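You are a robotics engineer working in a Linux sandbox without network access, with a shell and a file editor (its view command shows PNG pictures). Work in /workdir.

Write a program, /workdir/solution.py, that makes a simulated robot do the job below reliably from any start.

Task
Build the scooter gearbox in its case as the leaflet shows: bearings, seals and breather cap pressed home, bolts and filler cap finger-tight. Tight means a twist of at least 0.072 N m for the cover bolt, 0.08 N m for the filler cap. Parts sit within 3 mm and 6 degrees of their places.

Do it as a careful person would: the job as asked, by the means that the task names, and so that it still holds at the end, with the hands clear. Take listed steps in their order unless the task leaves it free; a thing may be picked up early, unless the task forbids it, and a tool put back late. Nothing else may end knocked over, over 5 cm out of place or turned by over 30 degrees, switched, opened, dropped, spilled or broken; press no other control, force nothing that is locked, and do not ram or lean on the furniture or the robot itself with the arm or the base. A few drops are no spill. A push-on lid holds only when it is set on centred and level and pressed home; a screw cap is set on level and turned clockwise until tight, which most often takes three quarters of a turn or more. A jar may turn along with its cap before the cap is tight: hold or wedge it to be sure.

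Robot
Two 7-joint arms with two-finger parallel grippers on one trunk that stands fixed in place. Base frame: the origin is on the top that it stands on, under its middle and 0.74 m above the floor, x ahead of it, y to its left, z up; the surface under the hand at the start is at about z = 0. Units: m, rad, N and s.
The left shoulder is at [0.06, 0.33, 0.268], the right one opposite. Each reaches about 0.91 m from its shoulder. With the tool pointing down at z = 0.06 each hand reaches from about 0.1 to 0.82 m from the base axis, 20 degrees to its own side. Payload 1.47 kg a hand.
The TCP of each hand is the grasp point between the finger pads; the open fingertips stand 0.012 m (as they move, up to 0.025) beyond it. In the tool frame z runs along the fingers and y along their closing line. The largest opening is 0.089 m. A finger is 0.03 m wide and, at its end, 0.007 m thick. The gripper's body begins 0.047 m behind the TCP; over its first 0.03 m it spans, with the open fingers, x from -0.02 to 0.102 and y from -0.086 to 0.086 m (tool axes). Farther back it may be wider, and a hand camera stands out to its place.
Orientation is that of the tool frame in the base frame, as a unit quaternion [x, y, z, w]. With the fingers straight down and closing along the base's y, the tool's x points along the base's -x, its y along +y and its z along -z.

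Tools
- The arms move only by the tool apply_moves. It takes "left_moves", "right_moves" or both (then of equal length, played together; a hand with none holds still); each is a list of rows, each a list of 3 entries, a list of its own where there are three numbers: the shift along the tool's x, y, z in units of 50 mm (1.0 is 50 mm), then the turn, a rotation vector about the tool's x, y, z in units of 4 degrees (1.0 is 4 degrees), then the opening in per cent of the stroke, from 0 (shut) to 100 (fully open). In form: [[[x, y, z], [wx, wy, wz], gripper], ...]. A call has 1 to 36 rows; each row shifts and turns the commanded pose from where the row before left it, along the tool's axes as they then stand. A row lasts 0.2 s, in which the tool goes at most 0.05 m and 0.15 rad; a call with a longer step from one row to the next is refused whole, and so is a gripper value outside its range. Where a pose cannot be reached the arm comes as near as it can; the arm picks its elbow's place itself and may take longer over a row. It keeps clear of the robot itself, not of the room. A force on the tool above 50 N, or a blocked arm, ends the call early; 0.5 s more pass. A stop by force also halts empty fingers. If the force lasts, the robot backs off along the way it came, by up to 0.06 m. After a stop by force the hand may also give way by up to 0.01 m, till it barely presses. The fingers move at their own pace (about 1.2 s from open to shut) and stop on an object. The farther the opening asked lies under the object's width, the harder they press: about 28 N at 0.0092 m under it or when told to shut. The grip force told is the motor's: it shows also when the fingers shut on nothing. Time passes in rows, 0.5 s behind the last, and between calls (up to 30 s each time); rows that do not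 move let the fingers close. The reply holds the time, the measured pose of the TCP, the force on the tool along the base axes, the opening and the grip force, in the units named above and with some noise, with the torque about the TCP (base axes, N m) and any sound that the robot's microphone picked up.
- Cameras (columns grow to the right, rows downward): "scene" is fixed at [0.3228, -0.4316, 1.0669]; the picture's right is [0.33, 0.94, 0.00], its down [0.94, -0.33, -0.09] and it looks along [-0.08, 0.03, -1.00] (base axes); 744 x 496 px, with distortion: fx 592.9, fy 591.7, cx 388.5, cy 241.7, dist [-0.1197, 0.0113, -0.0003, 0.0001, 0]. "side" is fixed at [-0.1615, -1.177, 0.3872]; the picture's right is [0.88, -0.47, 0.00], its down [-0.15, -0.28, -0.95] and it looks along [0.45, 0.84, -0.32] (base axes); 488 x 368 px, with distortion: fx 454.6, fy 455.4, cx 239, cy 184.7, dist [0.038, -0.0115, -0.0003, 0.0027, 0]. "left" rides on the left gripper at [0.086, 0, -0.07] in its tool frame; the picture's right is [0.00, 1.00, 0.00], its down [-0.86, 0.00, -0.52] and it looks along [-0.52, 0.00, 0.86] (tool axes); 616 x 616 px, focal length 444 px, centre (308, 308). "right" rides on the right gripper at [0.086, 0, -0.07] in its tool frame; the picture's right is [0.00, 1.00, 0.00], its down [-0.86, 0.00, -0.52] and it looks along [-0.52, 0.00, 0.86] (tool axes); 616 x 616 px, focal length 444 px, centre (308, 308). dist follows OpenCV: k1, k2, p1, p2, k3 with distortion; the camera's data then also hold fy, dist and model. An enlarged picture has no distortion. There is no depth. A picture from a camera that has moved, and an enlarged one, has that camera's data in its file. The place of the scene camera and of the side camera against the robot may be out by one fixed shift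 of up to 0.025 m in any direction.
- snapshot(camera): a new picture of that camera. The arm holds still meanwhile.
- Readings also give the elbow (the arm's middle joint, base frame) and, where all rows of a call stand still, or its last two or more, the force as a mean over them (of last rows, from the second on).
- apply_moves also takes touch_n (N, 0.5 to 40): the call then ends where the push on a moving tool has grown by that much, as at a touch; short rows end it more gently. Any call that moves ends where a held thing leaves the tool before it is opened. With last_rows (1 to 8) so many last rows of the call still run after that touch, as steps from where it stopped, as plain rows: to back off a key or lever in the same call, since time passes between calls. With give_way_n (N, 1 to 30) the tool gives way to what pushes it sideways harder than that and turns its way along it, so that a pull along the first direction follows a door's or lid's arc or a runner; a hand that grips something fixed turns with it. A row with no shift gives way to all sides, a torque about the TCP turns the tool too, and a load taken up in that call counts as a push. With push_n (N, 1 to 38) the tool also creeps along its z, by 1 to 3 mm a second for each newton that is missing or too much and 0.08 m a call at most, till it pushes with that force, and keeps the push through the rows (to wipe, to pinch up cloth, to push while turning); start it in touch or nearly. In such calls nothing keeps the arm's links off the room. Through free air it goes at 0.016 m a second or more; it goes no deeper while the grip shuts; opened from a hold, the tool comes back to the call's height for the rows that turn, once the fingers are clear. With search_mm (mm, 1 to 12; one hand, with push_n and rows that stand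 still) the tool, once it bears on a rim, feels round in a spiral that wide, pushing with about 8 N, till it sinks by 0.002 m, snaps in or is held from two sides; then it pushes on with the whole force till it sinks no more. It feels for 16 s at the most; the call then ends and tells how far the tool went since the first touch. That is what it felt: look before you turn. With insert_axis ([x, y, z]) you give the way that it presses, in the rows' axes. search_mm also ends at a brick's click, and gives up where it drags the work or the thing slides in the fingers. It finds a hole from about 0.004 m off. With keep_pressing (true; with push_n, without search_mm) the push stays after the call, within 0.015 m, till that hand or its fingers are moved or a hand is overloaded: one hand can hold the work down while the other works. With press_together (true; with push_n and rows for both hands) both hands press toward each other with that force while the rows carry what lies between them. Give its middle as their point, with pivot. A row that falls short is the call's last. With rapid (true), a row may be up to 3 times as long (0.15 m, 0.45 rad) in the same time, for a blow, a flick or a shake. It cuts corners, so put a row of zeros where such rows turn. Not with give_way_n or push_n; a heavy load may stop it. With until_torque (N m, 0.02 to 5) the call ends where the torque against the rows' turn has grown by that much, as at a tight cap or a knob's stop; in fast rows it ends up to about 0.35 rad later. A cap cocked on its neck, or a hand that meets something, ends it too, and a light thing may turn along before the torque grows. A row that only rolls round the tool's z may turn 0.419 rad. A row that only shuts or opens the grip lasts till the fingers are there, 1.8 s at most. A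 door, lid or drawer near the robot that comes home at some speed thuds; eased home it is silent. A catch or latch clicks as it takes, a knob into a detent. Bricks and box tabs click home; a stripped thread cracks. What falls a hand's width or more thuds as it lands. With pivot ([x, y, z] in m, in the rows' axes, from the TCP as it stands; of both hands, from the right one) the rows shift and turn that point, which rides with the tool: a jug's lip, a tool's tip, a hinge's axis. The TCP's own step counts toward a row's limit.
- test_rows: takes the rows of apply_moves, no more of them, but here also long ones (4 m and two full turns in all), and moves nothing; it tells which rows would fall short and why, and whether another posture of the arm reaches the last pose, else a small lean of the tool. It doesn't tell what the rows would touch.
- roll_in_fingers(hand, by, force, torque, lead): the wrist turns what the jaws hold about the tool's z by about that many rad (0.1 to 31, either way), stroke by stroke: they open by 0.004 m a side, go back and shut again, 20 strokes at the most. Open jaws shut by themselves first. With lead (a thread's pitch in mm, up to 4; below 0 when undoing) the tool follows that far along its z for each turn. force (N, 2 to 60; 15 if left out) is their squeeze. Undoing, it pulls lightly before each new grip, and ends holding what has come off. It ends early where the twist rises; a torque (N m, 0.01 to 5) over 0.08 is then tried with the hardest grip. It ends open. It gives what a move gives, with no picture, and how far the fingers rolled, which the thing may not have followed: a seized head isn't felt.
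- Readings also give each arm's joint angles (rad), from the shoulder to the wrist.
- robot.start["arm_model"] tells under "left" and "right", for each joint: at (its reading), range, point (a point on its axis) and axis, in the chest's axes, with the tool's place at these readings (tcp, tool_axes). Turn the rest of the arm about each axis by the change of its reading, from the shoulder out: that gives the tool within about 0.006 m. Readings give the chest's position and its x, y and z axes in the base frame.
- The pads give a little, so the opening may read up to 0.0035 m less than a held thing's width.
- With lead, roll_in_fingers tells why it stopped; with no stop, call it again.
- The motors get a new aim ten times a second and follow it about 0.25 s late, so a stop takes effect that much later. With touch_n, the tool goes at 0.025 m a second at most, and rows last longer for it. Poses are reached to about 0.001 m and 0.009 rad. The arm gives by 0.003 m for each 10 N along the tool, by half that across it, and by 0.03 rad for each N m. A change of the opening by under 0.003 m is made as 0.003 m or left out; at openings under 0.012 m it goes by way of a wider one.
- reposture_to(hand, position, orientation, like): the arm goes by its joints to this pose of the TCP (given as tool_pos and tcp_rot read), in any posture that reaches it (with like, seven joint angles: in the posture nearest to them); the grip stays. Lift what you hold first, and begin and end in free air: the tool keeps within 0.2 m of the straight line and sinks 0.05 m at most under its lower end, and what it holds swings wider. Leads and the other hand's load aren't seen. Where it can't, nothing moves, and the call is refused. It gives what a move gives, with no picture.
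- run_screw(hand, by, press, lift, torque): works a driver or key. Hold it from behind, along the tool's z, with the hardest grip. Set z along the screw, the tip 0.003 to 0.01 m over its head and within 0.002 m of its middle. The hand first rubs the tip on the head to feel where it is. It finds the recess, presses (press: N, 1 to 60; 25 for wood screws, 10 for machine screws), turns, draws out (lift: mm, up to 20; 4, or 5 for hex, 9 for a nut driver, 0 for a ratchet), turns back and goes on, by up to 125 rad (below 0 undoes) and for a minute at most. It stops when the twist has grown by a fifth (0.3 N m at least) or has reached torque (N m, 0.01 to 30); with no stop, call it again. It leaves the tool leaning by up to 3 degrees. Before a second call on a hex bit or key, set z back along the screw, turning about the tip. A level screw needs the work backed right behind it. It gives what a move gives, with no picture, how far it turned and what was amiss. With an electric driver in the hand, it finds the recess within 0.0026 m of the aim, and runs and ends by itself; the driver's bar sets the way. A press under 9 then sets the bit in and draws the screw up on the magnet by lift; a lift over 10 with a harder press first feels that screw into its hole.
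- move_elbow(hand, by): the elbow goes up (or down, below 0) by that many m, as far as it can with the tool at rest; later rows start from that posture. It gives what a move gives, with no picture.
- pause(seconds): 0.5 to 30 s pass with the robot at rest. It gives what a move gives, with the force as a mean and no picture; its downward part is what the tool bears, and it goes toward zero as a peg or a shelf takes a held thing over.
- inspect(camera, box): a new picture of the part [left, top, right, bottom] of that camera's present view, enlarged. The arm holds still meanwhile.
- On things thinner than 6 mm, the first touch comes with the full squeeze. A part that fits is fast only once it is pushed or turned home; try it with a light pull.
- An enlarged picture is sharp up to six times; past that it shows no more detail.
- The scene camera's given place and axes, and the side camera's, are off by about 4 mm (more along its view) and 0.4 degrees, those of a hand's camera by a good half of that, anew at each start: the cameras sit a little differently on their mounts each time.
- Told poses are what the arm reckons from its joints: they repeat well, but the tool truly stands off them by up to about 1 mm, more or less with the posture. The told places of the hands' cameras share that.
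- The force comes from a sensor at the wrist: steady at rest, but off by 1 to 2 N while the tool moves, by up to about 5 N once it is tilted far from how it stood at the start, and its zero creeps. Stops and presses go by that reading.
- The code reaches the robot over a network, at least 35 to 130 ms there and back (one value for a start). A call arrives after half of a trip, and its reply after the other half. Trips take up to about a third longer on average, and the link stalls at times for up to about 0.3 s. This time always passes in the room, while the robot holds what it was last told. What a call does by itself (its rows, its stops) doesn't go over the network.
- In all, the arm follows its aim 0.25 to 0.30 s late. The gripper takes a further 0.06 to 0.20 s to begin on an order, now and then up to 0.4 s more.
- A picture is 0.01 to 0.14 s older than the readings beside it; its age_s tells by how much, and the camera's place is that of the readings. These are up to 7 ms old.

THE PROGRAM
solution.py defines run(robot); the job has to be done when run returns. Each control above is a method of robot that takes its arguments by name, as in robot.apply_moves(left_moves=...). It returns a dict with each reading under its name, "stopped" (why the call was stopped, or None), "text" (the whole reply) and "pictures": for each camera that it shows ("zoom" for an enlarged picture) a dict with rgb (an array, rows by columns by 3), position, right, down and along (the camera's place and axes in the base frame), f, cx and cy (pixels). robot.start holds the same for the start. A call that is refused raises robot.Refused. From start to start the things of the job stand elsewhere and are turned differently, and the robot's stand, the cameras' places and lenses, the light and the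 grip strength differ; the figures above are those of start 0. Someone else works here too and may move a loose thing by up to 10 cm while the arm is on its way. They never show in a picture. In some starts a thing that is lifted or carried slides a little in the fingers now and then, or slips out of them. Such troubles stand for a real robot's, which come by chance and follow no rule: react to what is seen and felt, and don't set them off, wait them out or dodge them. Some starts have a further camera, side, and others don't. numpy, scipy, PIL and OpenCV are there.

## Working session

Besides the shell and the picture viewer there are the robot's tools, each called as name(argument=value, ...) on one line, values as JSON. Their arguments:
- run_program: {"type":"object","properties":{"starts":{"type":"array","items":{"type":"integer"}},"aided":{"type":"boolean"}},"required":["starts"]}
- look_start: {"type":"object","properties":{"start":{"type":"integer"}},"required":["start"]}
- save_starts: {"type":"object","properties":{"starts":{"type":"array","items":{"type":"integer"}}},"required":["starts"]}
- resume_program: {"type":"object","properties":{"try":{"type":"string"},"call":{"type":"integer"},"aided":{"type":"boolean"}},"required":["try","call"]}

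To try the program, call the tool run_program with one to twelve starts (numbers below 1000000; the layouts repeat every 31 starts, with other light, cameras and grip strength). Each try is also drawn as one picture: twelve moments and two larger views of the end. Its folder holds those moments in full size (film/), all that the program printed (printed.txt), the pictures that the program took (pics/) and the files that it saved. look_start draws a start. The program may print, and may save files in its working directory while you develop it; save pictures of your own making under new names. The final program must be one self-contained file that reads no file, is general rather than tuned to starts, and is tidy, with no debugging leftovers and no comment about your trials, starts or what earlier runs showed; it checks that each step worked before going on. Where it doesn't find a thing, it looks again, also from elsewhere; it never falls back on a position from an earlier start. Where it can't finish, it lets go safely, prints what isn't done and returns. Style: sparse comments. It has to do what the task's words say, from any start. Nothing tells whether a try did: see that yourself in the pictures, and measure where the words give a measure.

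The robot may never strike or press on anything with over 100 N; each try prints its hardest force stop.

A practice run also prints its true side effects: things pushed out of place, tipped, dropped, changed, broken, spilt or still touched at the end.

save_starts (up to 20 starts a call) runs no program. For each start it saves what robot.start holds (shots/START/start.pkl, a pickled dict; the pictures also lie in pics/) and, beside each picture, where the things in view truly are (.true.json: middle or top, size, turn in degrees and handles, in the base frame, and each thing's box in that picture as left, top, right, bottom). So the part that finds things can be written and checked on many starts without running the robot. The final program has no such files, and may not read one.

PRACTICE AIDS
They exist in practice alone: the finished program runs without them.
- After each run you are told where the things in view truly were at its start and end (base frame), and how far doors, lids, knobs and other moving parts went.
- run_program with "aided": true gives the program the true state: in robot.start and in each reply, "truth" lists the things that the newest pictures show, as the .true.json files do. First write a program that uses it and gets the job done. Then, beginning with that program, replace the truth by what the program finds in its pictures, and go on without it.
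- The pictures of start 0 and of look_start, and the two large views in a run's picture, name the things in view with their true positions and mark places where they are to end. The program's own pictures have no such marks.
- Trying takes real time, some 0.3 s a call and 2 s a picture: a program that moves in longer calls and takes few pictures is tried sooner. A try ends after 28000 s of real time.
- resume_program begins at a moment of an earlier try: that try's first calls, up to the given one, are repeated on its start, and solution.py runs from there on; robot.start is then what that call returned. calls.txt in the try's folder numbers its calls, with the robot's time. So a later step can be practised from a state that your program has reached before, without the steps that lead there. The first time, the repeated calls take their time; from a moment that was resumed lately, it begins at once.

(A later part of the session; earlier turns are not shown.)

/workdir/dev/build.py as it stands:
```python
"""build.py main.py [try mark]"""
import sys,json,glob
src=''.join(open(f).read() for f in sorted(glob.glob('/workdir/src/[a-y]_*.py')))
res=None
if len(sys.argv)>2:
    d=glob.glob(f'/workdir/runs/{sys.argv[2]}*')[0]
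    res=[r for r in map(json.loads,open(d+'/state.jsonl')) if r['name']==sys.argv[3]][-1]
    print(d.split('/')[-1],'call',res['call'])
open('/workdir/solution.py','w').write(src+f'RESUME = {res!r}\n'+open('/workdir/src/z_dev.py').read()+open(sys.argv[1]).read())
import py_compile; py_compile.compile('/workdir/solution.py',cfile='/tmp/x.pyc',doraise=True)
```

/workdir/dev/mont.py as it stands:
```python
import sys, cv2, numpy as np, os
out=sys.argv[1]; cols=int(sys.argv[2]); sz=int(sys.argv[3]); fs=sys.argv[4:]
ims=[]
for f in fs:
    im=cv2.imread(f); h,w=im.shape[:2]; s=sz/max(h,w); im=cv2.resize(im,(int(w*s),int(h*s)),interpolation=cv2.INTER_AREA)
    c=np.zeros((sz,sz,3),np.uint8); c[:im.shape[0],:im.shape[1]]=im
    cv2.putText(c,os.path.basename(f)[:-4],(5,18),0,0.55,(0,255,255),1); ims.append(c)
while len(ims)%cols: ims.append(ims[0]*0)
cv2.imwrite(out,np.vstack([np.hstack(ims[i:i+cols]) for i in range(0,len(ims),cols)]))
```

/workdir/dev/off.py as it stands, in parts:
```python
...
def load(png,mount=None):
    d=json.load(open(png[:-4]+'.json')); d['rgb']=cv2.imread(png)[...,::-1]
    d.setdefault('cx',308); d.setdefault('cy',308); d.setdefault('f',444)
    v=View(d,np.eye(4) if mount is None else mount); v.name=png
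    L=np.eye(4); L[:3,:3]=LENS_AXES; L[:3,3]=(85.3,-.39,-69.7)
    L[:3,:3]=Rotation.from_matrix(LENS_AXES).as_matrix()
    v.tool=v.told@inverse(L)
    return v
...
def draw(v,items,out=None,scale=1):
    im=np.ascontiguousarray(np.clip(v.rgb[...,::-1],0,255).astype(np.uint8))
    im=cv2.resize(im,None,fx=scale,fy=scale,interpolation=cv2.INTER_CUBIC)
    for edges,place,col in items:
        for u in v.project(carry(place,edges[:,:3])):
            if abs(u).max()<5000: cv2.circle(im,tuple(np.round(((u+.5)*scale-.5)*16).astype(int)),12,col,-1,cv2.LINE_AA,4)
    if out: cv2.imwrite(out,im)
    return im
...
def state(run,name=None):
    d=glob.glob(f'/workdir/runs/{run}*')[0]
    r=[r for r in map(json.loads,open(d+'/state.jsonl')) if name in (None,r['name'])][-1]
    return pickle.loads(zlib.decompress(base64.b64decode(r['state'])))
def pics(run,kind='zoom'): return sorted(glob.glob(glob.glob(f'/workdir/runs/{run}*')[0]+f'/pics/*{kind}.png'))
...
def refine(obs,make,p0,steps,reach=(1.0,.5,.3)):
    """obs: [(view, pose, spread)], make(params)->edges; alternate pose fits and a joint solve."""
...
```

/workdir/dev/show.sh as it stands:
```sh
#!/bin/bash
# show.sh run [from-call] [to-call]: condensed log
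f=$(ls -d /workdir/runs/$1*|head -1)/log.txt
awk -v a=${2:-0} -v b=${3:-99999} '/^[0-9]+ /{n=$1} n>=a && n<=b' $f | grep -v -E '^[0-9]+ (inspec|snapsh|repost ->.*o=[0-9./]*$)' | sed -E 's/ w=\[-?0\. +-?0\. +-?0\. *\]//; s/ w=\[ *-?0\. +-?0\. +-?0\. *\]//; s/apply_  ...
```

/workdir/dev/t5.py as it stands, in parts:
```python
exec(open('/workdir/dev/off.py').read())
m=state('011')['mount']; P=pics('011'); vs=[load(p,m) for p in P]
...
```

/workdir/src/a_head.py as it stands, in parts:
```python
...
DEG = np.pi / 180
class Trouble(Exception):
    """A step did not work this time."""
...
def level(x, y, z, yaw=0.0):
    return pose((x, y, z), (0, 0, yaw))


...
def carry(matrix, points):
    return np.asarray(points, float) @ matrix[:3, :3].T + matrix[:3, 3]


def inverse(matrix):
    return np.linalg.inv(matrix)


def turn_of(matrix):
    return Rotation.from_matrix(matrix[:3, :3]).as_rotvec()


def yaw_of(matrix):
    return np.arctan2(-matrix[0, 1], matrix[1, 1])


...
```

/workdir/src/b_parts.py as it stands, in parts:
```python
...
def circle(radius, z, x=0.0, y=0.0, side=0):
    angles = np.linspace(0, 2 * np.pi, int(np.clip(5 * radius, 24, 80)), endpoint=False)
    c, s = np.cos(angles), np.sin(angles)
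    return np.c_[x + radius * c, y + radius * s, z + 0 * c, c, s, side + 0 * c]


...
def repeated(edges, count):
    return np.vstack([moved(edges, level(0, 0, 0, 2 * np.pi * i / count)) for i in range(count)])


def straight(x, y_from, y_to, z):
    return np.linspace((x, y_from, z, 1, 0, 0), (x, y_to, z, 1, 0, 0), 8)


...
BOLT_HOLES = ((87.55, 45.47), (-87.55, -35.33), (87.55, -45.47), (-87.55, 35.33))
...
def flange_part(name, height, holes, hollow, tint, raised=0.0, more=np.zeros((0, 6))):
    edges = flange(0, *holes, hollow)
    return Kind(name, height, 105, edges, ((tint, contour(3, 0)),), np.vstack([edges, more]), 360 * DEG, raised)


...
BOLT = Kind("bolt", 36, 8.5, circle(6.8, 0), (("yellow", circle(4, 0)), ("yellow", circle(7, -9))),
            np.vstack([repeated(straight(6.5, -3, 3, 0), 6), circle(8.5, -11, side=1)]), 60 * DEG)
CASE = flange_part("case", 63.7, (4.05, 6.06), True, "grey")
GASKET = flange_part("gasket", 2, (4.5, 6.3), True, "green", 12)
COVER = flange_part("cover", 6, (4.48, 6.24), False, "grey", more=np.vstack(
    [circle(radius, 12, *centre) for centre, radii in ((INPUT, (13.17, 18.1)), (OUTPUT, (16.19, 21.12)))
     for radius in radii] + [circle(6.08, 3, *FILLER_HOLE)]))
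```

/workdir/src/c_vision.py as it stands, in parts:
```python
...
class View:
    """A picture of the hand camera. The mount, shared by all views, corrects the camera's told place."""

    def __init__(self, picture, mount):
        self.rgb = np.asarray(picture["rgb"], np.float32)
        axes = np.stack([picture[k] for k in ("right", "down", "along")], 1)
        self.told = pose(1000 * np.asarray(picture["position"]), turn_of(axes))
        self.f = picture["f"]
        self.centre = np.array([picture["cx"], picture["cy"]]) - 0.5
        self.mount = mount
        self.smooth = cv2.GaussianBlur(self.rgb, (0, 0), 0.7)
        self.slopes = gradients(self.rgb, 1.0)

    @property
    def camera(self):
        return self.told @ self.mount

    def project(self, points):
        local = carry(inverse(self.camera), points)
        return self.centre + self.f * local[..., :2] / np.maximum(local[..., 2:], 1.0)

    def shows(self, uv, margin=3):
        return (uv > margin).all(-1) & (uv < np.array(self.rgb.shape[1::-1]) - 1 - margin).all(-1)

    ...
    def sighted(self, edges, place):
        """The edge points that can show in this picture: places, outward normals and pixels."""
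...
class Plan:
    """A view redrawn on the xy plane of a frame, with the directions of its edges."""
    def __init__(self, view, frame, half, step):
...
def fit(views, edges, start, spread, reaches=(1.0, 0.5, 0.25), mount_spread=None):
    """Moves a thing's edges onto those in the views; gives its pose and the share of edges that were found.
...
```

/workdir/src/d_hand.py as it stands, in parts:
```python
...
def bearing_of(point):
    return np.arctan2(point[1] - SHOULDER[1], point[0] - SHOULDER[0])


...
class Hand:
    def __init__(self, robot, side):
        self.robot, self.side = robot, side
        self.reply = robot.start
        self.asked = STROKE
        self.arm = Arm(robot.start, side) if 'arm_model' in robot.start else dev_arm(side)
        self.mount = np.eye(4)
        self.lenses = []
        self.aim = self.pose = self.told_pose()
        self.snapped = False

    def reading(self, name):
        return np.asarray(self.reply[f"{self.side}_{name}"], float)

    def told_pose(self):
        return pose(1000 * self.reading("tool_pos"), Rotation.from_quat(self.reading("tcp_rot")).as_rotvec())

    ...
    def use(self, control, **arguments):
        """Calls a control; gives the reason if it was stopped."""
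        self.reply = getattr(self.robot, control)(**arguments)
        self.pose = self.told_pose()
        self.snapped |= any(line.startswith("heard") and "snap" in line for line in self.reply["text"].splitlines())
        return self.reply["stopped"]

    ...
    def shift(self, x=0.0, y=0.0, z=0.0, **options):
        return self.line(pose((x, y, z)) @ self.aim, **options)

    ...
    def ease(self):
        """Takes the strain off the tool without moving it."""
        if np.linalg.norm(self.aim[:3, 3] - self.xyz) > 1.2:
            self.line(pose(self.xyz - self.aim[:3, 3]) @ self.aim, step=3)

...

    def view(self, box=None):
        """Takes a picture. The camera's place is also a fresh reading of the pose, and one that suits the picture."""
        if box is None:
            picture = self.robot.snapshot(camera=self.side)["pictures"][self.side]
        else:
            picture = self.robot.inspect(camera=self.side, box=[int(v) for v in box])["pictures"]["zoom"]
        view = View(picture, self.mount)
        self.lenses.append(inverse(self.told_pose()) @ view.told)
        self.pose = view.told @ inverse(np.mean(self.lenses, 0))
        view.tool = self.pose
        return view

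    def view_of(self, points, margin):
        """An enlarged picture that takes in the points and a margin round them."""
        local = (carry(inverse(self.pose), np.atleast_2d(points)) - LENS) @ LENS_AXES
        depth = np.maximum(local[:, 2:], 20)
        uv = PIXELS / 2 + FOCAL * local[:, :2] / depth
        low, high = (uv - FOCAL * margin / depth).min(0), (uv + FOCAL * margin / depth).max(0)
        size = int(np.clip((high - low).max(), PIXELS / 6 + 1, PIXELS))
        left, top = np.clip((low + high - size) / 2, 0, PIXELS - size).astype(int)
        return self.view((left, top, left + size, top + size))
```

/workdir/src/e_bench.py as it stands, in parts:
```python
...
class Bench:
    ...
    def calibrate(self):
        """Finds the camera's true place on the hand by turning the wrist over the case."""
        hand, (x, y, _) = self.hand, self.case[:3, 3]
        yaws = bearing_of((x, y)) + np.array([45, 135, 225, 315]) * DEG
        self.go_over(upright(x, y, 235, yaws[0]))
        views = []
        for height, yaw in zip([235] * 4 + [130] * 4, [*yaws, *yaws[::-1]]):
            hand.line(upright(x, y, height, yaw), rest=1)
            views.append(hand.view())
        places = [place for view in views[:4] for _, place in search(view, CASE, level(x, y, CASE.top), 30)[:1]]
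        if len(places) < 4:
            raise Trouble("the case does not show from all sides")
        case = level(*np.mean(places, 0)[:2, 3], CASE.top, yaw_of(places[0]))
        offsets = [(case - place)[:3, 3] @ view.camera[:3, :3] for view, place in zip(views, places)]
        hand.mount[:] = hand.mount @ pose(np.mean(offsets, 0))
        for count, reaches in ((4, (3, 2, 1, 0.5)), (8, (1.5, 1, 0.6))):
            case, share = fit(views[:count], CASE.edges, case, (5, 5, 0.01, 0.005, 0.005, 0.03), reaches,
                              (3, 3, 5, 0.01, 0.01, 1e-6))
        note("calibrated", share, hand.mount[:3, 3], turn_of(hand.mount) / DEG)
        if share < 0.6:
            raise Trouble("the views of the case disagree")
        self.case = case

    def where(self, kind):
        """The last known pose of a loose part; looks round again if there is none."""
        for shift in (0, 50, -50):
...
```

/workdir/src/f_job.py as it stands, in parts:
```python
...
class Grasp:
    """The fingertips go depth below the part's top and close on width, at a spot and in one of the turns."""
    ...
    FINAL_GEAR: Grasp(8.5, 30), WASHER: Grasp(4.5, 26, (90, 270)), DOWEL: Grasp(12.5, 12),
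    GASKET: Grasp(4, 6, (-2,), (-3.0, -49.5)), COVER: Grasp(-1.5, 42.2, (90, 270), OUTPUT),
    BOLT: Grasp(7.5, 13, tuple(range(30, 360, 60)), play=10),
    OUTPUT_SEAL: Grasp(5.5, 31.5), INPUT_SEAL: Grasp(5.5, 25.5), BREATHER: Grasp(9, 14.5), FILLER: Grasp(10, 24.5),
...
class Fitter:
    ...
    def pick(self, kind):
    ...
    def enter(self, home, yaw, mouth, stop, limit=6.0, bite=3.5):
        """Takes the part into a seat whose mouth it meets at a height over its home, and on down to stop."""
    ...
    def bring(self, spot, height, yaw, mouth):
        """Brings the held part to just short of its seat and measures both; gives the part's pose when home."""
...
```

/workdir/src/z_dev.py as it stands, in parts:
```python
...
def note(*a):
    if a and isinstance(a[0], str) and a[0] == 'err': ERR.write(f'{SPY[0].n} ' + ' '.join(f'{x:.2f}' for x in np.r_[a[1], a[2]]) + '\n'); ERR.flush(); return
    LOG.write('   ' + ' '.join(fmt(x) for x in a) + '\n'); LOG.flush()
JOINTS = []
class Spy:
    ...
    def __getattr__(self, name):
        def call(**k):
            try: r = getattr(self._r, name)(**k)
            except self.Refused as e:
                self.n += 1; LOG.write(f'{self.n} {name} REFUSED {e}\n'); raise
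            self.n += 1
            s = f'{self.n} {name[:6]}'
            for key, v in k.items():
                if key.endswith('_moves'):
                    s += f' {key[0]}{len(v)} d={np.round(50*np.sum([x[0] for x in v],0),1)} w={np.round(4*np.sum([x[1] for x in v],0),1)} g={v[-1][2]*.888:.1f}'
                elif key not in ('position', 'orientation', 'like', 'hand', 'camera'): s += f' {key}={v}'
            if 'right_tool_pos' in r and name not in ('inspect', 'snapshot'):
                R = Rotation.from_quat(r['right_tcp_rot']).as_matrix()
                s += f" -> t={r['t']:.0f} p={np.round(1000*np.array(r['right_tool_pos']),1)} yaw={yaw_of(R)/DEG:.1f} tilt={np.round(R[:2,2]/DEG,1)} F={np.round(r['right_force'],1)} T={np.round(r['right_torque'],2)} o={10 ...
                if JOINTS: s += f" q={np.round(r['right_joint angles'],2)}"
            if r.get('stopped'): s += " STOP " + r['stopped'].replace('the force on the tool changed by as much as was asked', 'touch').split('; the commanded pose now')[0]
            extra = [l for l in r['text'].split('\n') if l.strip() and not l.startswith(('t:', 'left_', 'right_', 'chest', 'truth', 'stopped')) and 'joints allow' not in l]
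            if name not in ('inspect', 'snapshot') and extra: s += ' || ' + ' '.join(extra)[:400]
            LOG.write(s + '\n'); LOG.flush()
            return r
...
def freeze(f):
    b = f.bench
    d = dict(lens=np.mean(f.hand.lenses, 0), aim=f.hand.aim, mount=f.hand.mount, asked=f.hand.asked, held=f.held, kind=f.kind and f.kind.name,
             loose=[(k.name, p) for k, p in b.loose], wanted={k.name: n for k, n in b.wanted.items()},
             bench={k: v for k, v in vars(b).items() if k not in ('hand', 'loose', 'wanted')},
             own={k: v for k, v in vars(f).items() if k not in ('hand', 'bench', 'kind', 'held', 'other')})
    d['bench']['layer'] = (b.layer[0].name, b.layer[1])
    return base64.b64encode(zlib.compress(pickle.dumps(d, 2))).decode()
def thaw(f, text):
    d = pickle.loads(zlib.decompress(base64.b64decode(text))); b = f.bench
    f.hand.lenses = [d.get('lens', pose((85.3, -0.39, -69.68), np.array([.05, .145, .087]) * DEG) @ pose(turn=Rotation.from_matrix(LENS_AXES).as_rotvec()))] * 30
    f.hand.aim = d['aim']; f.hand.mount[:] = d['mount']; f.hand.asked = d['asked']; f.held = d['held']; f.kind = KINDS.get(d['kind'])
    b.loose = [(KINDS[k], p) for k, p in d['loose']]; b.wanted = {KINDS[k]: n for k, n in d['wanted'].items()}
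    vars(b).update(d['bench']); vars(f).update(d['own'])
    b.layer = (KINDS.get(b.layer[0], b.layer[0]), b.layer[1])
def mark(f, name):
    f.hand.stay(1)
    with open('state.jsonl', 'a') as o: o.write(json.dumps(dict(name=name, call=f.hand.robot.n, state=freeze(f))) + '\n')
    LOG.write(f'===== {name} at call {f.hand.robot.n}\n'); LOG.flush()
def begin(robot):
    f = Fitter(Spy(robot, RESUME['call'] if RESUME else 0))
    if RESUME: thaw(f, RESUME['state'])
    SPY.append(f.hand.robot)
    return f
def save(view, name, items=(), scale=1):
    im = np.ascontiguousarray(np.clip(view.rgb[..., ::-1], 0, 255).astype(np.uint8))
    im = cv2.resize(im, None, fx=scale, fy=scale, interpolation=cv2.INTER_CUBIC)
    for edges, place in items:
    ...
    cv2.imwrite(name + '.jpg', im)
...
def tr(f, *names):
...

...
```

```bash
cd /workdir && python - <<'E'
s=open('src/d_hand.py').read()
a=s.index('    def view(self, box=None)'); b=s.index('    def view_of(')
new='''    def view(self, box=None):
        """Takes a picture. Once the lens's place on the hand is known, the picture is tied to the last reading."""
        if box is None:
            picture = self.robot.snapshot(camera=self.side)["pictures"][self.side]
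        else:
            picture = self.robot.inspect(camera=self.side, box=[int(v) for v in box])["pictures"]["zoom"]
        view = View(picture, self.pose, self.mount)
        if self.lens is not None:
            view.told = self.pose @ self.lens
        return view

'''
s=s[:a]+new+s[b:]
s=s.replace('''    def told_pose(self):
''','''    @property
    def pose(self):
''')
s=s.replace("        self.lenses = []\n        self.aim = self.pose = self.told_pose()\n","        self.lens = None\n        self.aim = self.pose\n")
s=s.replace("        self.pose = self.told_pose()\n","")
open('src/d_hand.py','w').write(s)
s=open('src/c_vision.py').read()
s=s.replace("def __init__(self, picture, mount):","def __init__(self, picture, tool, mount):").replace("        self.mount = mount\n","        self.tool = tool\n        self.mount = mount\n")
open('src/c_vision.py','w').write(s)
s=open('dev/off.py').read()
s=s.replace("View(d,np.eye(4)","View(d,None,np.eye(4)")
open('dev/off.py','w').write(s)
s=open('src/e_bench.py').read()
s=s.replace('''            raise Trouble("the views of the case disagree")
        self.case = case
''','''            raise Trouble("the views of the case disagree")
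        self.case = case
        lens = np.mean([inverse(view.tool) @ view.told for view in views], 0)
        hand.lens = pose(lens[:3, 3], turn_of(lens))
''')
open('src/e_bench.py','w').write(s)
s=open('src/z_dev.py').read()
s=s.replace("lens=np.mean(f.hand.lenses, 0),","lens=f.hand.lens,")
s=s.replace("f.hand.lenses = [d.get(","f.hand.lens = d.get(").replace(".as_rotvec()))] * 30",".as_rotvec()))")
open('src/z_dev.py','w').write(s)
s=open('src/b_parts.py').read()
s=s.replace('flange_part("gasket", 2,','flange_part("gasket", 1.2,')
open('src/b_parts.py','w').write(s)
s=open('src/f_job.py').read()
s=s.replace("BOLT: Grasp(7.5, 13","BOLT: Grasp(6.5, 13").replace("GASKET: Grasp(4, 6,","GASKET: Grasp(3.2, 6,")
open('src/f_job.py','w').write(s)
E
cat > dev/m6.py <<'E'
def run(robot):
    f = begin(robot); hand, bench = f.hand, f.bench
    JOINTS.append(1)
    bench.layer = (COVER, 71.1)
    f.pick(BOLT)
    hand.shift(z=10, step=5)
    spot = BOLT_HOLES[0]
    yaw = bearing_of(carry(bench.case, (*spot, 0))) + np.pi
    home = f.bring(spot, 99.7, yaw, 7.4)
    mark(f, 'bolt above')
    f.enter(home, yaw, 7.4, -2, 4)
    tr(f, 'bolt')
    hand.ease()
    mark(f, 'bolt in')
    hand.use('roll_in_fingers', hand='right', by=6.3, force=15, torque=0.1, lead=1.25)
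    note(hand.reply['text'][-600:], [k for k in hand.reply])
    tr(f, 'bolt')
    save(hand.view_of(carry(home, (0,0,-10)), 30), 'b1')
    hand.use('roll_in_fingers', hand='right', by=31, force=15, torque=0.1, lead=1.25)
    tr(f, 'bolt')
    save(hand.view_of(carry(home, (0,0,-10)), 30), 'b2')
    hand.aim = hand.pose
    mark(f, 'bolt rolled')
E
python dev/build.py dev/m6.py 021_start0 'cover'
```

```text
021_start0 call 779
```

resume_program(try="021_start0", call=779, aided=true)

```text
refused: call: 1 to 773 in that try
```

```bash
cd /workdir && W=520 dev/show.sh 023 | grep -v -E '^[0-9]+ (r[0-9]+|repost) ' | grep -v 'bolt \[0.4' | cut -c1-700
```

```text
ls: cannot access '/workdir/runs/023*': No such file or directory
awk: fatal: cannot open file `/log.txt' for reading: No such file or directory
```

```bash
cd /workdir && sed -i "s/self.n += 1; LOG.write(f'{self.n} {name} REFUSED/LOG.write(f'{self.n} {name} REFUSED/" src/z_dev.py && python - <<'E'
import json,re
d='runs/021_start0/'
ref=[int(l.split()[0]) for l in open(d+'log.txt') if 'REFUSED' in l]
R=[json.loads(l) for l in open(d+'state.jsonl')]
for r in R: r['call']-=sum(n<r['call'] for n in ref); print(r['name'],r['call'])
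open(d+'state.jsonl','w').write(''.join(json.dumps(r)+'\n' for r in R))
E
python dev/build.py dev/m6.py 021_start0 'cover'
```

```text
dowel 2 636
gasket above 668
gasket 684
cover above 714
cover low 753
cover 773
021_start0 call 773
```

resume_program(try="021_start0", call=773, aided=true)

```text
start 0: the program ran to its end; ended at 951 s after 47 calls; force stops 0; side effects: none; picture: runs/023_start0/film.png
truly, at the start (base frame, m): input shaft middle [0.417, -0.317, 0.047], turned -87.0 degrees; countershaft middle [0.422, -0.402, 0.032], turned -87.0 degrees; output shaft middle [0.427, -0.487, 0.052], turned -87.0 degrees; final gear middle [0.273, -0.648, 0.011], turned -94.0 degrees; thrust washer middle [0.386, -0.597, 0.015], turned -106.0 degrees; hollow dowel middle [0.116, -0.6, 0.009], turned -68.0 degrees; hollow dowel middle [0.203, -0.604, 0.009], turned -57.0 degrees; case gasket middle [0.375, -0.154, 0.013], turned -97.0 degrees; gearbox cover middle [0.176, -0.138, 0.009], turned -68.0 degrees; small ball bearing middle [0.156, -0.641, 0.005], turned -98.0 degrees; medium ball bearing middle [0.157, -0.718, 0.006], turned -82.0 degrees; large ball bearing middle [0.07, -0.696, 0.006], turned -77.0 degrees; cover bolt middle [0.448, -0.548, 0.018], turned -88.0 degrees; cover bolt middle [0.45, -0.584, 0.018], turned -88.0 degrees; cover bolt middle [0.451, -0.62, 0.018], turned -88.0 degrees; cover bolt middle [0.452, -0.656, 0.018], turned -88.0 degrees
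truly, at the end (base frame, m): input shaft middle [0.24, -0.373, 0.059], turned 94.0 degrees; countershaft middle [0.24, -0.423, 0.045], turned 91.0 degrees; output shaft middle [0.24, -0.477, 0.066], turned -87.0 degrees; final gear middle [0.24, -0.477, 0.054], turned -90.0 degrees; thrust washer middle [0.24, -0.423, 0.059], turned -83.0 degrees; hollow dowel middle [0.298, -0.413, 0.065], turned 36.0 degrees; hollow dowel middle [0.179, -0.475, 0.065], turned -161.0 degrees; case gasket middle [0.239, -0.432, 0.065], turned -90.0 degrees; gearbox cover middle [0.238, -0.431, 0.075], turned -90.0 degrees; cover bolt middle [0.34, -0.508, 0.007], turned -123.0 degrees; cover bolt middle [0.45, -0.584, 0.018], turned -88.0 degrees; cover bolt middle [0.451, -0.62, 0.018], turned -88.0 degrees; cover bolt middle [0.452, -0.656, 0.018], turned -88.0 degrees; small oil seal middle [0.389, -0.675, 0.005], turned -103.0 degrees; large oil seal middle [0.391, -0.748, 0.005], turned -85.0 degrees; filler cap middle [0.29, -0.725, 0.011], turned -95.0 degrees
```

```bash
cd /workdir && W=520 dev/show.sh 023 | grep -v -E '^[0-9]+ (r[0-9]+|repost) ' | grep -v 'bolt \[0.4' | cut -c1-700
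```

```text
 look bolt [-1.38 0.41 -0.01] -0.01 0.50
 ref [-0.21 3.29 -3.68] [-0.8 2.59] 0.98
 grip 13.20 [-0.02 -0.13 0.21]
 hold [-0.18 0.02 18.51] [-3.63 -0.14 22.41] [-3.63 -0.14 22.41] [-2.84 -0.42] 0.68 [ 85.28 -0.35 -69.68]
 locate [-0.42 0.69 0.1 ] -0.05 0.55
 locate [-0.46 0.31 0.12] 0.01 0.50
===== bolt above at call 791
 lined [-0.01 -0.32 0.51]
 fed 6.31 [-0.6 0.8 4.2]
 hold [-3.63 -0.14 22.41] [-6.75 -0.17 25.65] [-6.75 -0.17 25.65] [ 0.01 -0.29] 0.89 [ 85.28 -0.35 -69.68]
 lined [-0.15 0.23 0.19]
 fed 2.81 [-1.2 1.3 5.2]
 T cover bolt [0.291, -0.522, 0.089] -39.00 1 [0.071, 0.107]
===== bolt in at call 813
814 roll_i by=6.3 force=15 torque=0.1 lead=1.25 -> t=947 p=[ 291.9 -523.6 123.5] yaw=120.0 tilt=[0.2 0.4] F=[-0.6 -0.3 -0.2] T=[ 0.01 -0.09 -0.01] o=0.0/22 q=[-0.84 -0.42 0.14 2.77 0.09 0.79 0.28] STOP the grip shut on nothing || fingers rolled: 3.491 strokes: 2
 649, -0.545, -0.065, 2.044, -0.033, 1.644, -2.897]
left_elbow: [-0.023, 0.3969, 0.5461]
right_tool_pos: [0.2919, -0.5236, 0.1235]
right_tcp_rot: [0.866, -0.5, 0.0, -0.004]
right_force: [-0.6, -0.3, -0.2]
right_mean force: [-0.68, -0.46, -0.12]
right_torque: [0.01, -0.09, -0.01]
right_opening: 0.0
right_grip_force: 22.4
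right_joint angles: [-0.838, -0.422, 0.145, 2.772, 0.094, 0.792, 0.276]
right_elbow: [0.017, -0.271, 0.5571]
chest position: [-0.0, -0.0001, 0.2678]
chest axes: [[1.0, 0.0, 0.0], [0.0, 1.0, 0.0], [0.0, 0.0, 1.0]]
fingers rolled: 3.491
strokes: 2
stopped: the grip shut on nothing ['stopped', 'text', 't', 'left_tool_pos', 'left_tcp_rot', 'left_force', 'left_mean force', 'left_torque', 'left_opening', 'left_grip_force', 'left_joint angles', 'left_elbow', 'right_tool_pos', 'right_tcp_rot', 'right_force', 'right_mean force', 'right_torque', 'right_opening', 'right_grip_force', 'right_joint angles', 'right_elbow', 'chest position', 'chest axes', 'fingers rolled', 'strokes', 'truth', 'pictures']
 T cover bolt [0.34, -0.508, 0.007] -123.00 79 [-0.006, 0.02]
817 roll_i by=31 force=15 torque=0.1 lead=1.25 -> t=950 p=[ 291.9 -523.6 123.5] yaw=120.0 tilt=[0.2 0.4] F=[-0.9 -0.3 -0.1] T=[ 0.03 -0.13 -0.01] o=0.0/23 q=[-0.84 -0.42 0.14 2.77 0.09 0.79 0.28] STOP the jaws are shut, and hold nothing || fingers rolled: 0.0 strokes: 0
 T cover bolt [0.34, -0.508, 0.007] -123.00 79 [-0.006, 0.02]
===== bolt rolled at call 820
```

```bash
cd /workdir/runs/023_start0 && ls fit_* && python ../../dev/mont.py /tmp/m23.jpg 3 520 $(ls fit_* | head -6)
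```

```text
fit_0777.jpg
fit_0780.jpg
fit_0787.jpg
fit_0788.jpg
fit_0790.jpg
fit_0800.jpg
```

View /tmp/m23.jpg

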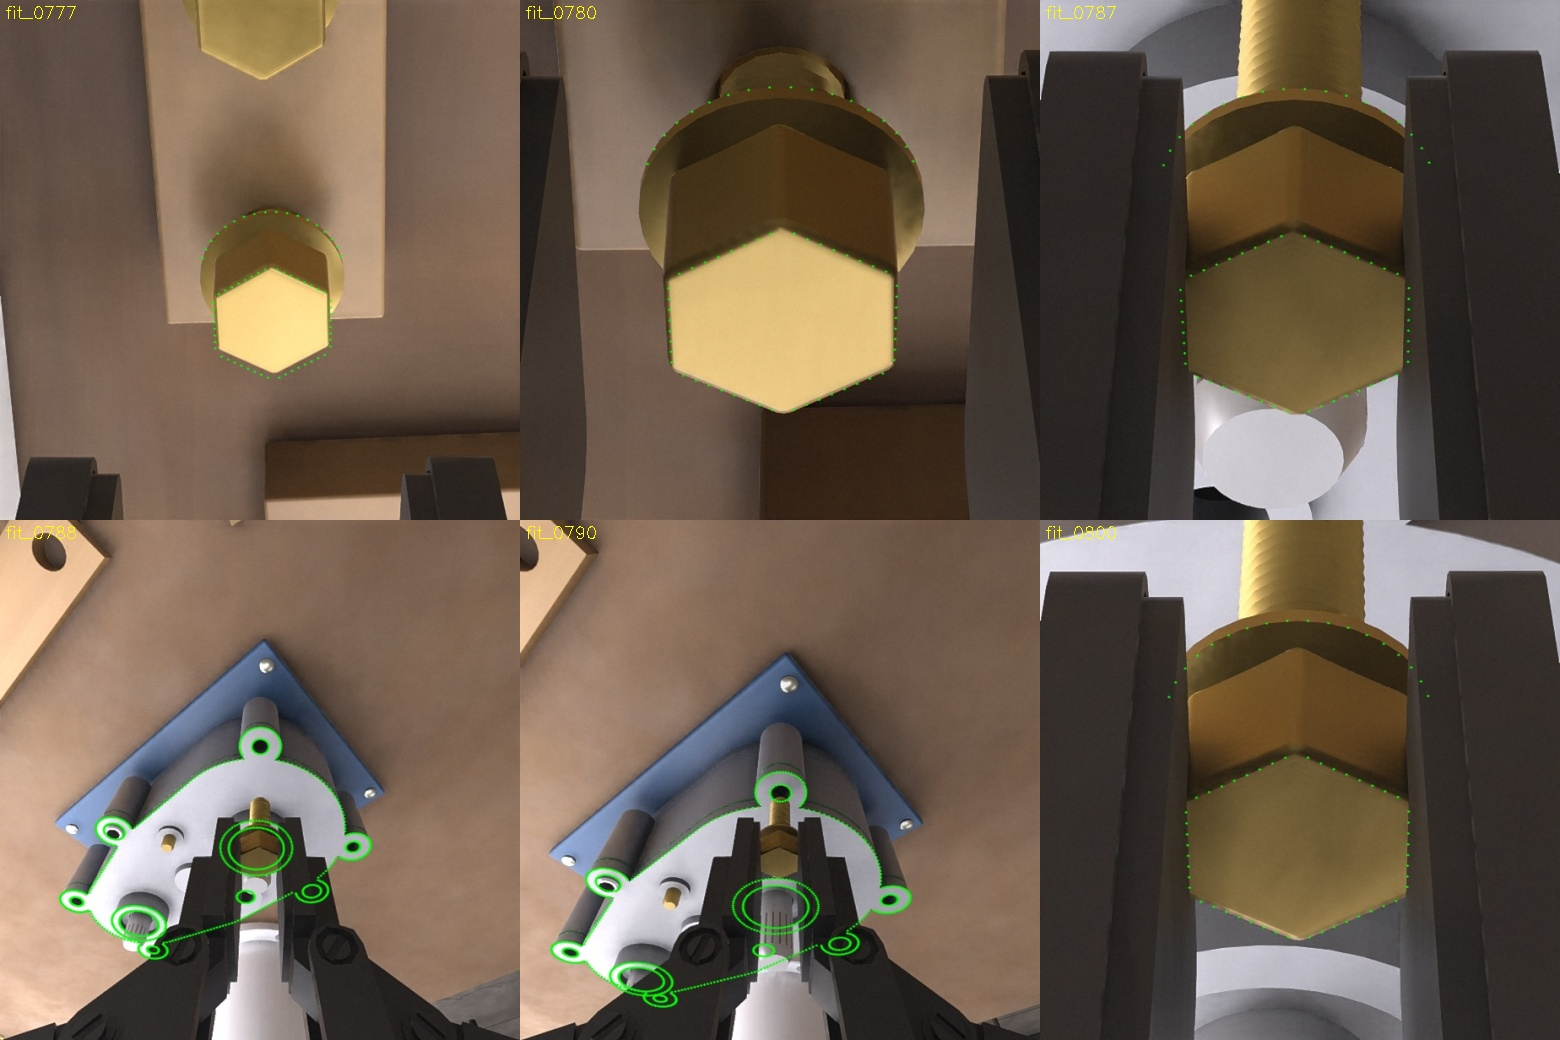

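```bash
cd /workdir && cat > /tmp/d.py <<'E'
exec(open('/workdir/dev/off.py').read())
st=state('023'); mount=st['mount']
R=[json.loads(l) for l in open('runs/023_start0/fits.jsonl')]
Z=pics('023')+pics('023','right')
Z=[p for p in Z if int(p.split('/')[-1][:3])>800]; Z.sort(); print([p[-13:] for p in Z])
ims=[]
for p in Z[:8]:
    v=load(p,mount); print(p[-13:],v.tool[:3,3],v.f)
    if v.tool[2,3]<60 or v.tool[0,3]<300:
        P=v.tool@pose((-.2,-.1,18.5))@pose(turn=(0,np.pi,0))@level(0,0,0,np.pi/6)
        if v.tool[2,3]<60: P=level(*carry(v.tool,(-.4,-.1,18.5)),yaw_of(P))
        # side elevation through the axis: rows are heights
        pl=Plan(v,P@level(0,0,0,-np.pi/6),1,1)
        E=np.vstack([repeated(straight(6.2,-3,3,0),6),circle(8.5,-11,side=1),circle(8.5,-9,side=1),circle(4,-36,side=1)])
        sc=1 if v.f>500 else 4
        im=draw(v,[(E,P,(0,255,0))],scale=sc)
        ims.append(im if sc==1 else im[1100:1716,924:1540])
cv2.imwrite('/tmp/r.jpg',np.hstack(ims[:3]))
E
python /tmp/d.py
```

```text
['/837_zoom.png', '/840_zoom.png', '/848_zoom.png', '849_right.png', '851_right.png', '/861_zoom.png', '872_right.png', '876_right.png', '/877_zoom.png', '880_right.png', '/881_zoom.png']
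/837_zoom.png [ 449.   -549.3   105.27] 1763.0
/840_zoom.png [ 448.25 -549.42   54.67] 2627.6
/848_zoom.png [ 286.24 -518.28  177.67] 2627.6
849_right.png [ 286.25 -518.38  177.76] 443.6
851_right.png [ 288.71 -520.48  133.95] 443.6
/861_zoom.png [ 289.1  -521.19  133.86] 2653.1
872_right.png [ 291.97 -522.52  125.95] 443.6
876_right.png [ 292.11 -523.81  123.11] 443.6
```

View /tmp/r.jpg

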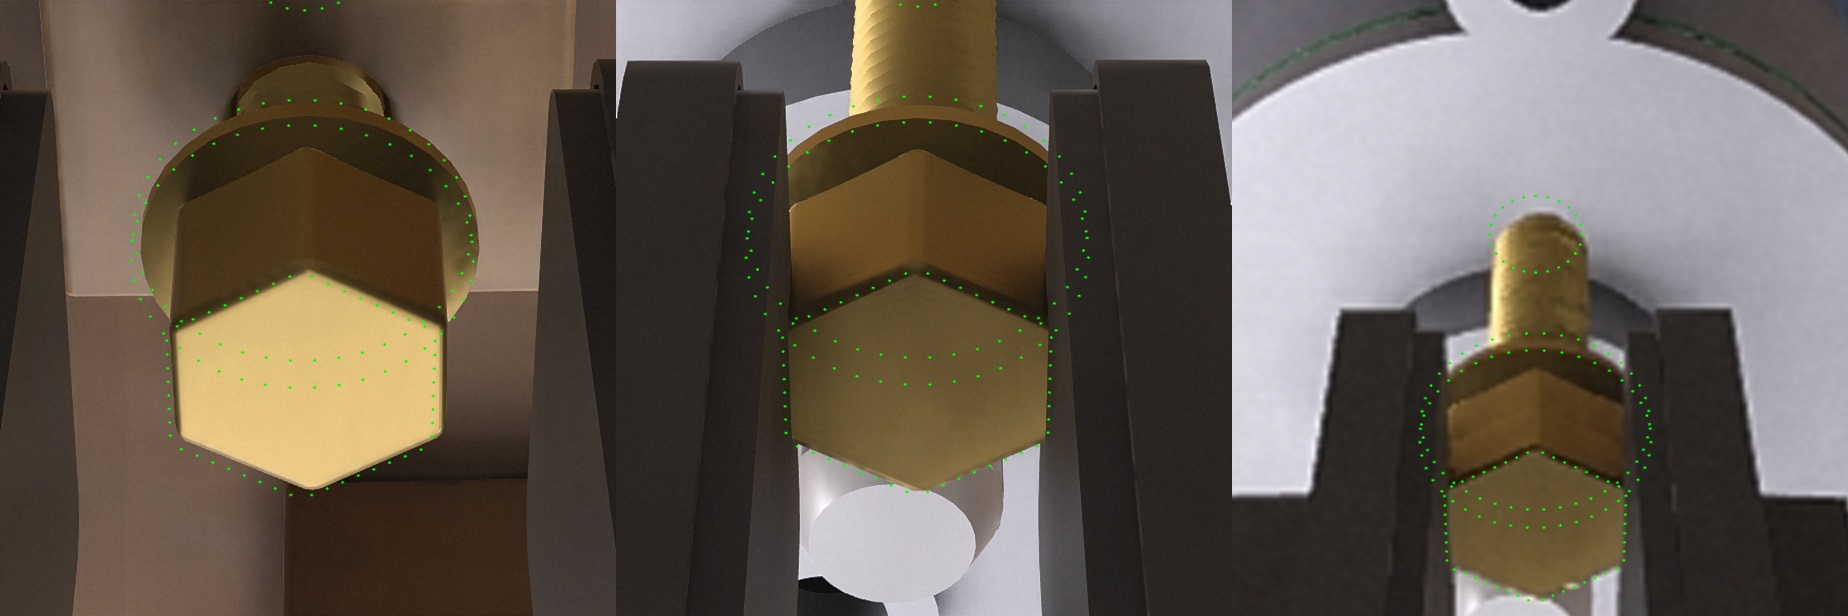

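```bash
cd /workdir && cat > /tmp/d.py <<'E'
exec(open('/workdir/dev/off.py').read())
st=state('023'); mount=st['mount']
d='runs/023_start0/pics/'
obs=[]
for n,off in (('840_zoom',(-.2,-.45,18.5)),('848_zoom',(-.2,-.1,18.5)),('849_right',(-.2,-.1,18.5)),('851_right',(-.2,-.1,18.5)),('837_zoom',None)):
    v=load(d+n+'.png',mount)
    P=v.tool@pose(off)@pose(turn=(0,np.pi,0))@level(0,0,0,np.pi/6) if off else obs[0][1]
    obs.append((v,P,np.array([1,1,.02,.003,.003,.03])))
def hexa(a,side):
    e=repeated(straight(a,-2.6,2.6,0),6); e[:,5]=side; return e
def make(p): return np.vstack([hexa(p[0],-1),hexa(p[1],1),circle(8.4,0,side=1)*(p[2]/8.4,p[2]/8.4,1,1,1,1)+(0,0,p[3],0,0,0),circle(8.4,0,side=1)*(p[2]/8.4,p[2]/8.4,1,1,1,1)+(0,0,p[4],0,0,0),circle(4,0,side=1)*(p[5]/4,p[5]/4,1,1,1,1)+(0,0,p[6],0,0,0)])
p,poses=refine(obs,make,[6.15,6.1,8.45,-10.4,-9.3,3.5,-35],np.array([.1,.1,.1,.3,.3,.2,.5]),(0.7,.4,.25))
print(p)
ims=[]
for (v,P,_),Q in zip(obs,poses):
    print((inverse(P)@Q)[:3,3],turn_of(inverse(P)@Q)/DEG)
    f,sh=fit([v],make(p),Q,(1,1,2,.03,.03,.05),(.5,.25)); print('   free',(inverse(Q)@f)[:3,3],turn_of(inverse(Q)@f)/DEG,sh)
    sc=1 if v.f>500 else 4
    E=make(p); pts=v.sighted(E,Q)[0]
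    im=draw(v,[(pts,np.eye(4),(0,255,0))],scale=sc); ims.append(im if sc==1 else im[1100:1716,924:1540])
cv2.imwrite('/tmp/r.jpg',np.hstack(ims[:3]))
E
python /tmp/d.py
```

```text
[  7.24   4.81   8.42  -7.65  -7.65   3.73 -31.52]
[-0.88  1.43 -0.01] [-0.18 -0.04  0.82]
   free [ 0.22 -0.12 -0.29] [-0.43 -0.12 -0.14] 0.9705882352941176
[-1.13  0.72 -0.01] [0.06 0.03 0.31]
   free [ 0.24 -0.14 -0.32] [ 0.24 -0.32  0.28] 0.8529411764705882
[-1.2   0.71 -0.  ] [ 0.33 -0.17  0.43]
   free [ 0.3  -0.18 -0.36] [ 0.14  0.05 -0.03] 0.5949367088607594
[-1.21  0.72  0.01] [0.56 0.04 0.67]
   free [-0.33  0.13  0.41] [ 0.18  0.   -0.01] 0.6582278481012658
[-0.74  1.19  0.  ] [-0.27  0.04  0.96]
   free [-0.09  0.09  0.22] [-0.43  0.3  -0.12] 0.8607594936708861
```

View /tmp/r.jpg

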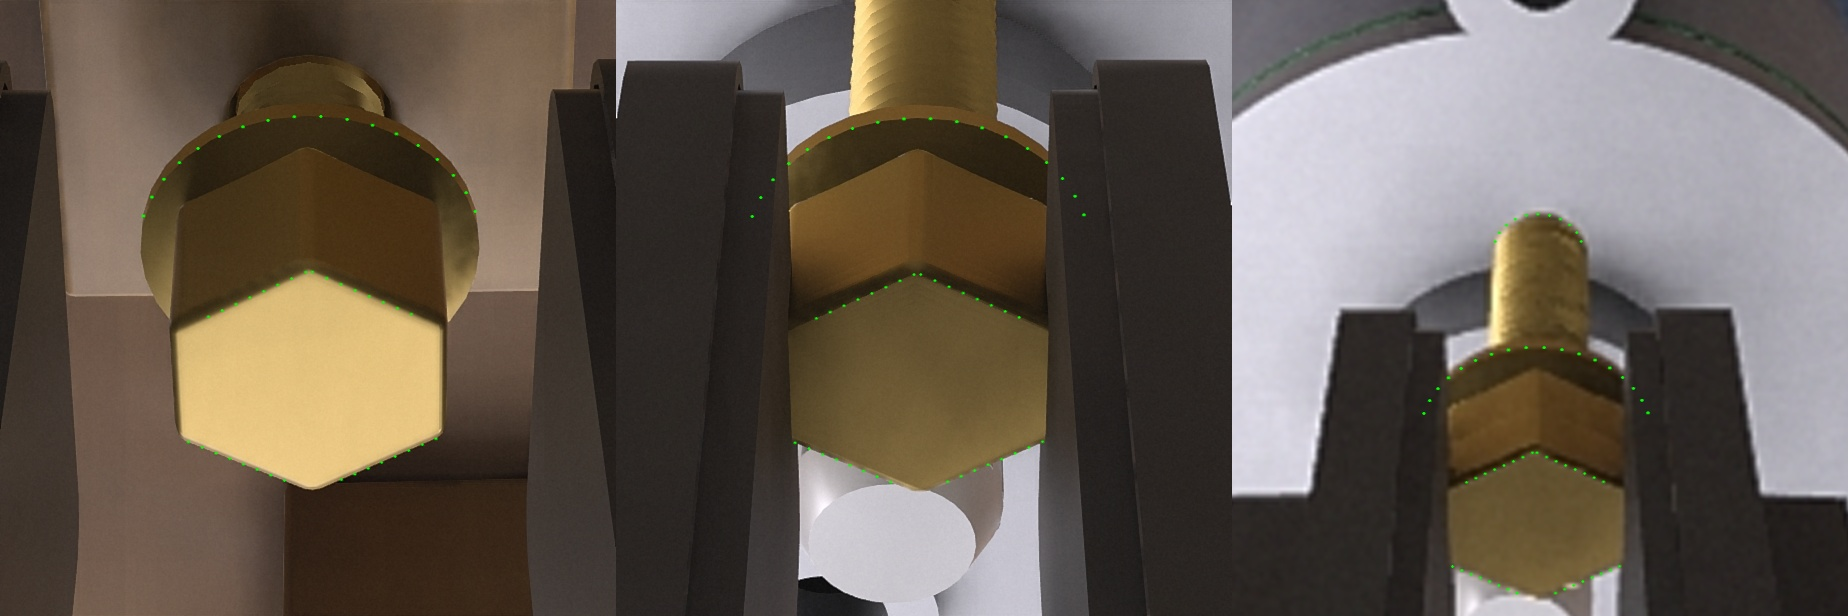

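```bash
cd /workdir && sed -i 's/hexa(p\[0\],-1),hexa(p\[1\],1),/hexa(p[0],0),/; s/\[6.15,6.1,8.45,-10.4,-9.3,3.5,-35\]/[6.05,6.1,8.42,-10.6,-9.6,3.7,-34]/; s/(0.7,.4,.25))/(0.4,.3,.25))/; s/(-.2,-.45,18.5)/(-.2,.25,18.5)/' /tmp/d.py && python /tmp/d.py
```

```text
[  6.07   6.1    8.47 -10.26  -9.34   3.8  -33.6 ]
[-0.04  0.14  0.01] [-0.07  0.34  0.69]
   free [-0.03  0.05  0.06] [-0.2   0.33 -0.09] 0.9642857142857143
[ 0.07  0.05 -0.01] [0.38 0.26 0.34]
   free [ 0.12 -0.09 -0.16] [0.27 0.15 0.2 ] 0.8928571428571429
[ 0.11  0.02 -0.01] [ 0.26 -0.18  0.34]
   free [ 0.36 -0.22 -0.48] [ 0.17 -0.01  0.22] 0.6736842105263158
[0.08 0.04 0.  ] [0.45 0.08 0.35]
   free [-0.    0.    0.01] [0.13 0.06 0.1 ] 0.6736842105263158
[ 0.11 -0.15  0.  ] [-0.09  0.33  0.97]
   free [-0.04  0.05  0.15] [-0.11  0.6   0.04] 0.8315789473684211
```

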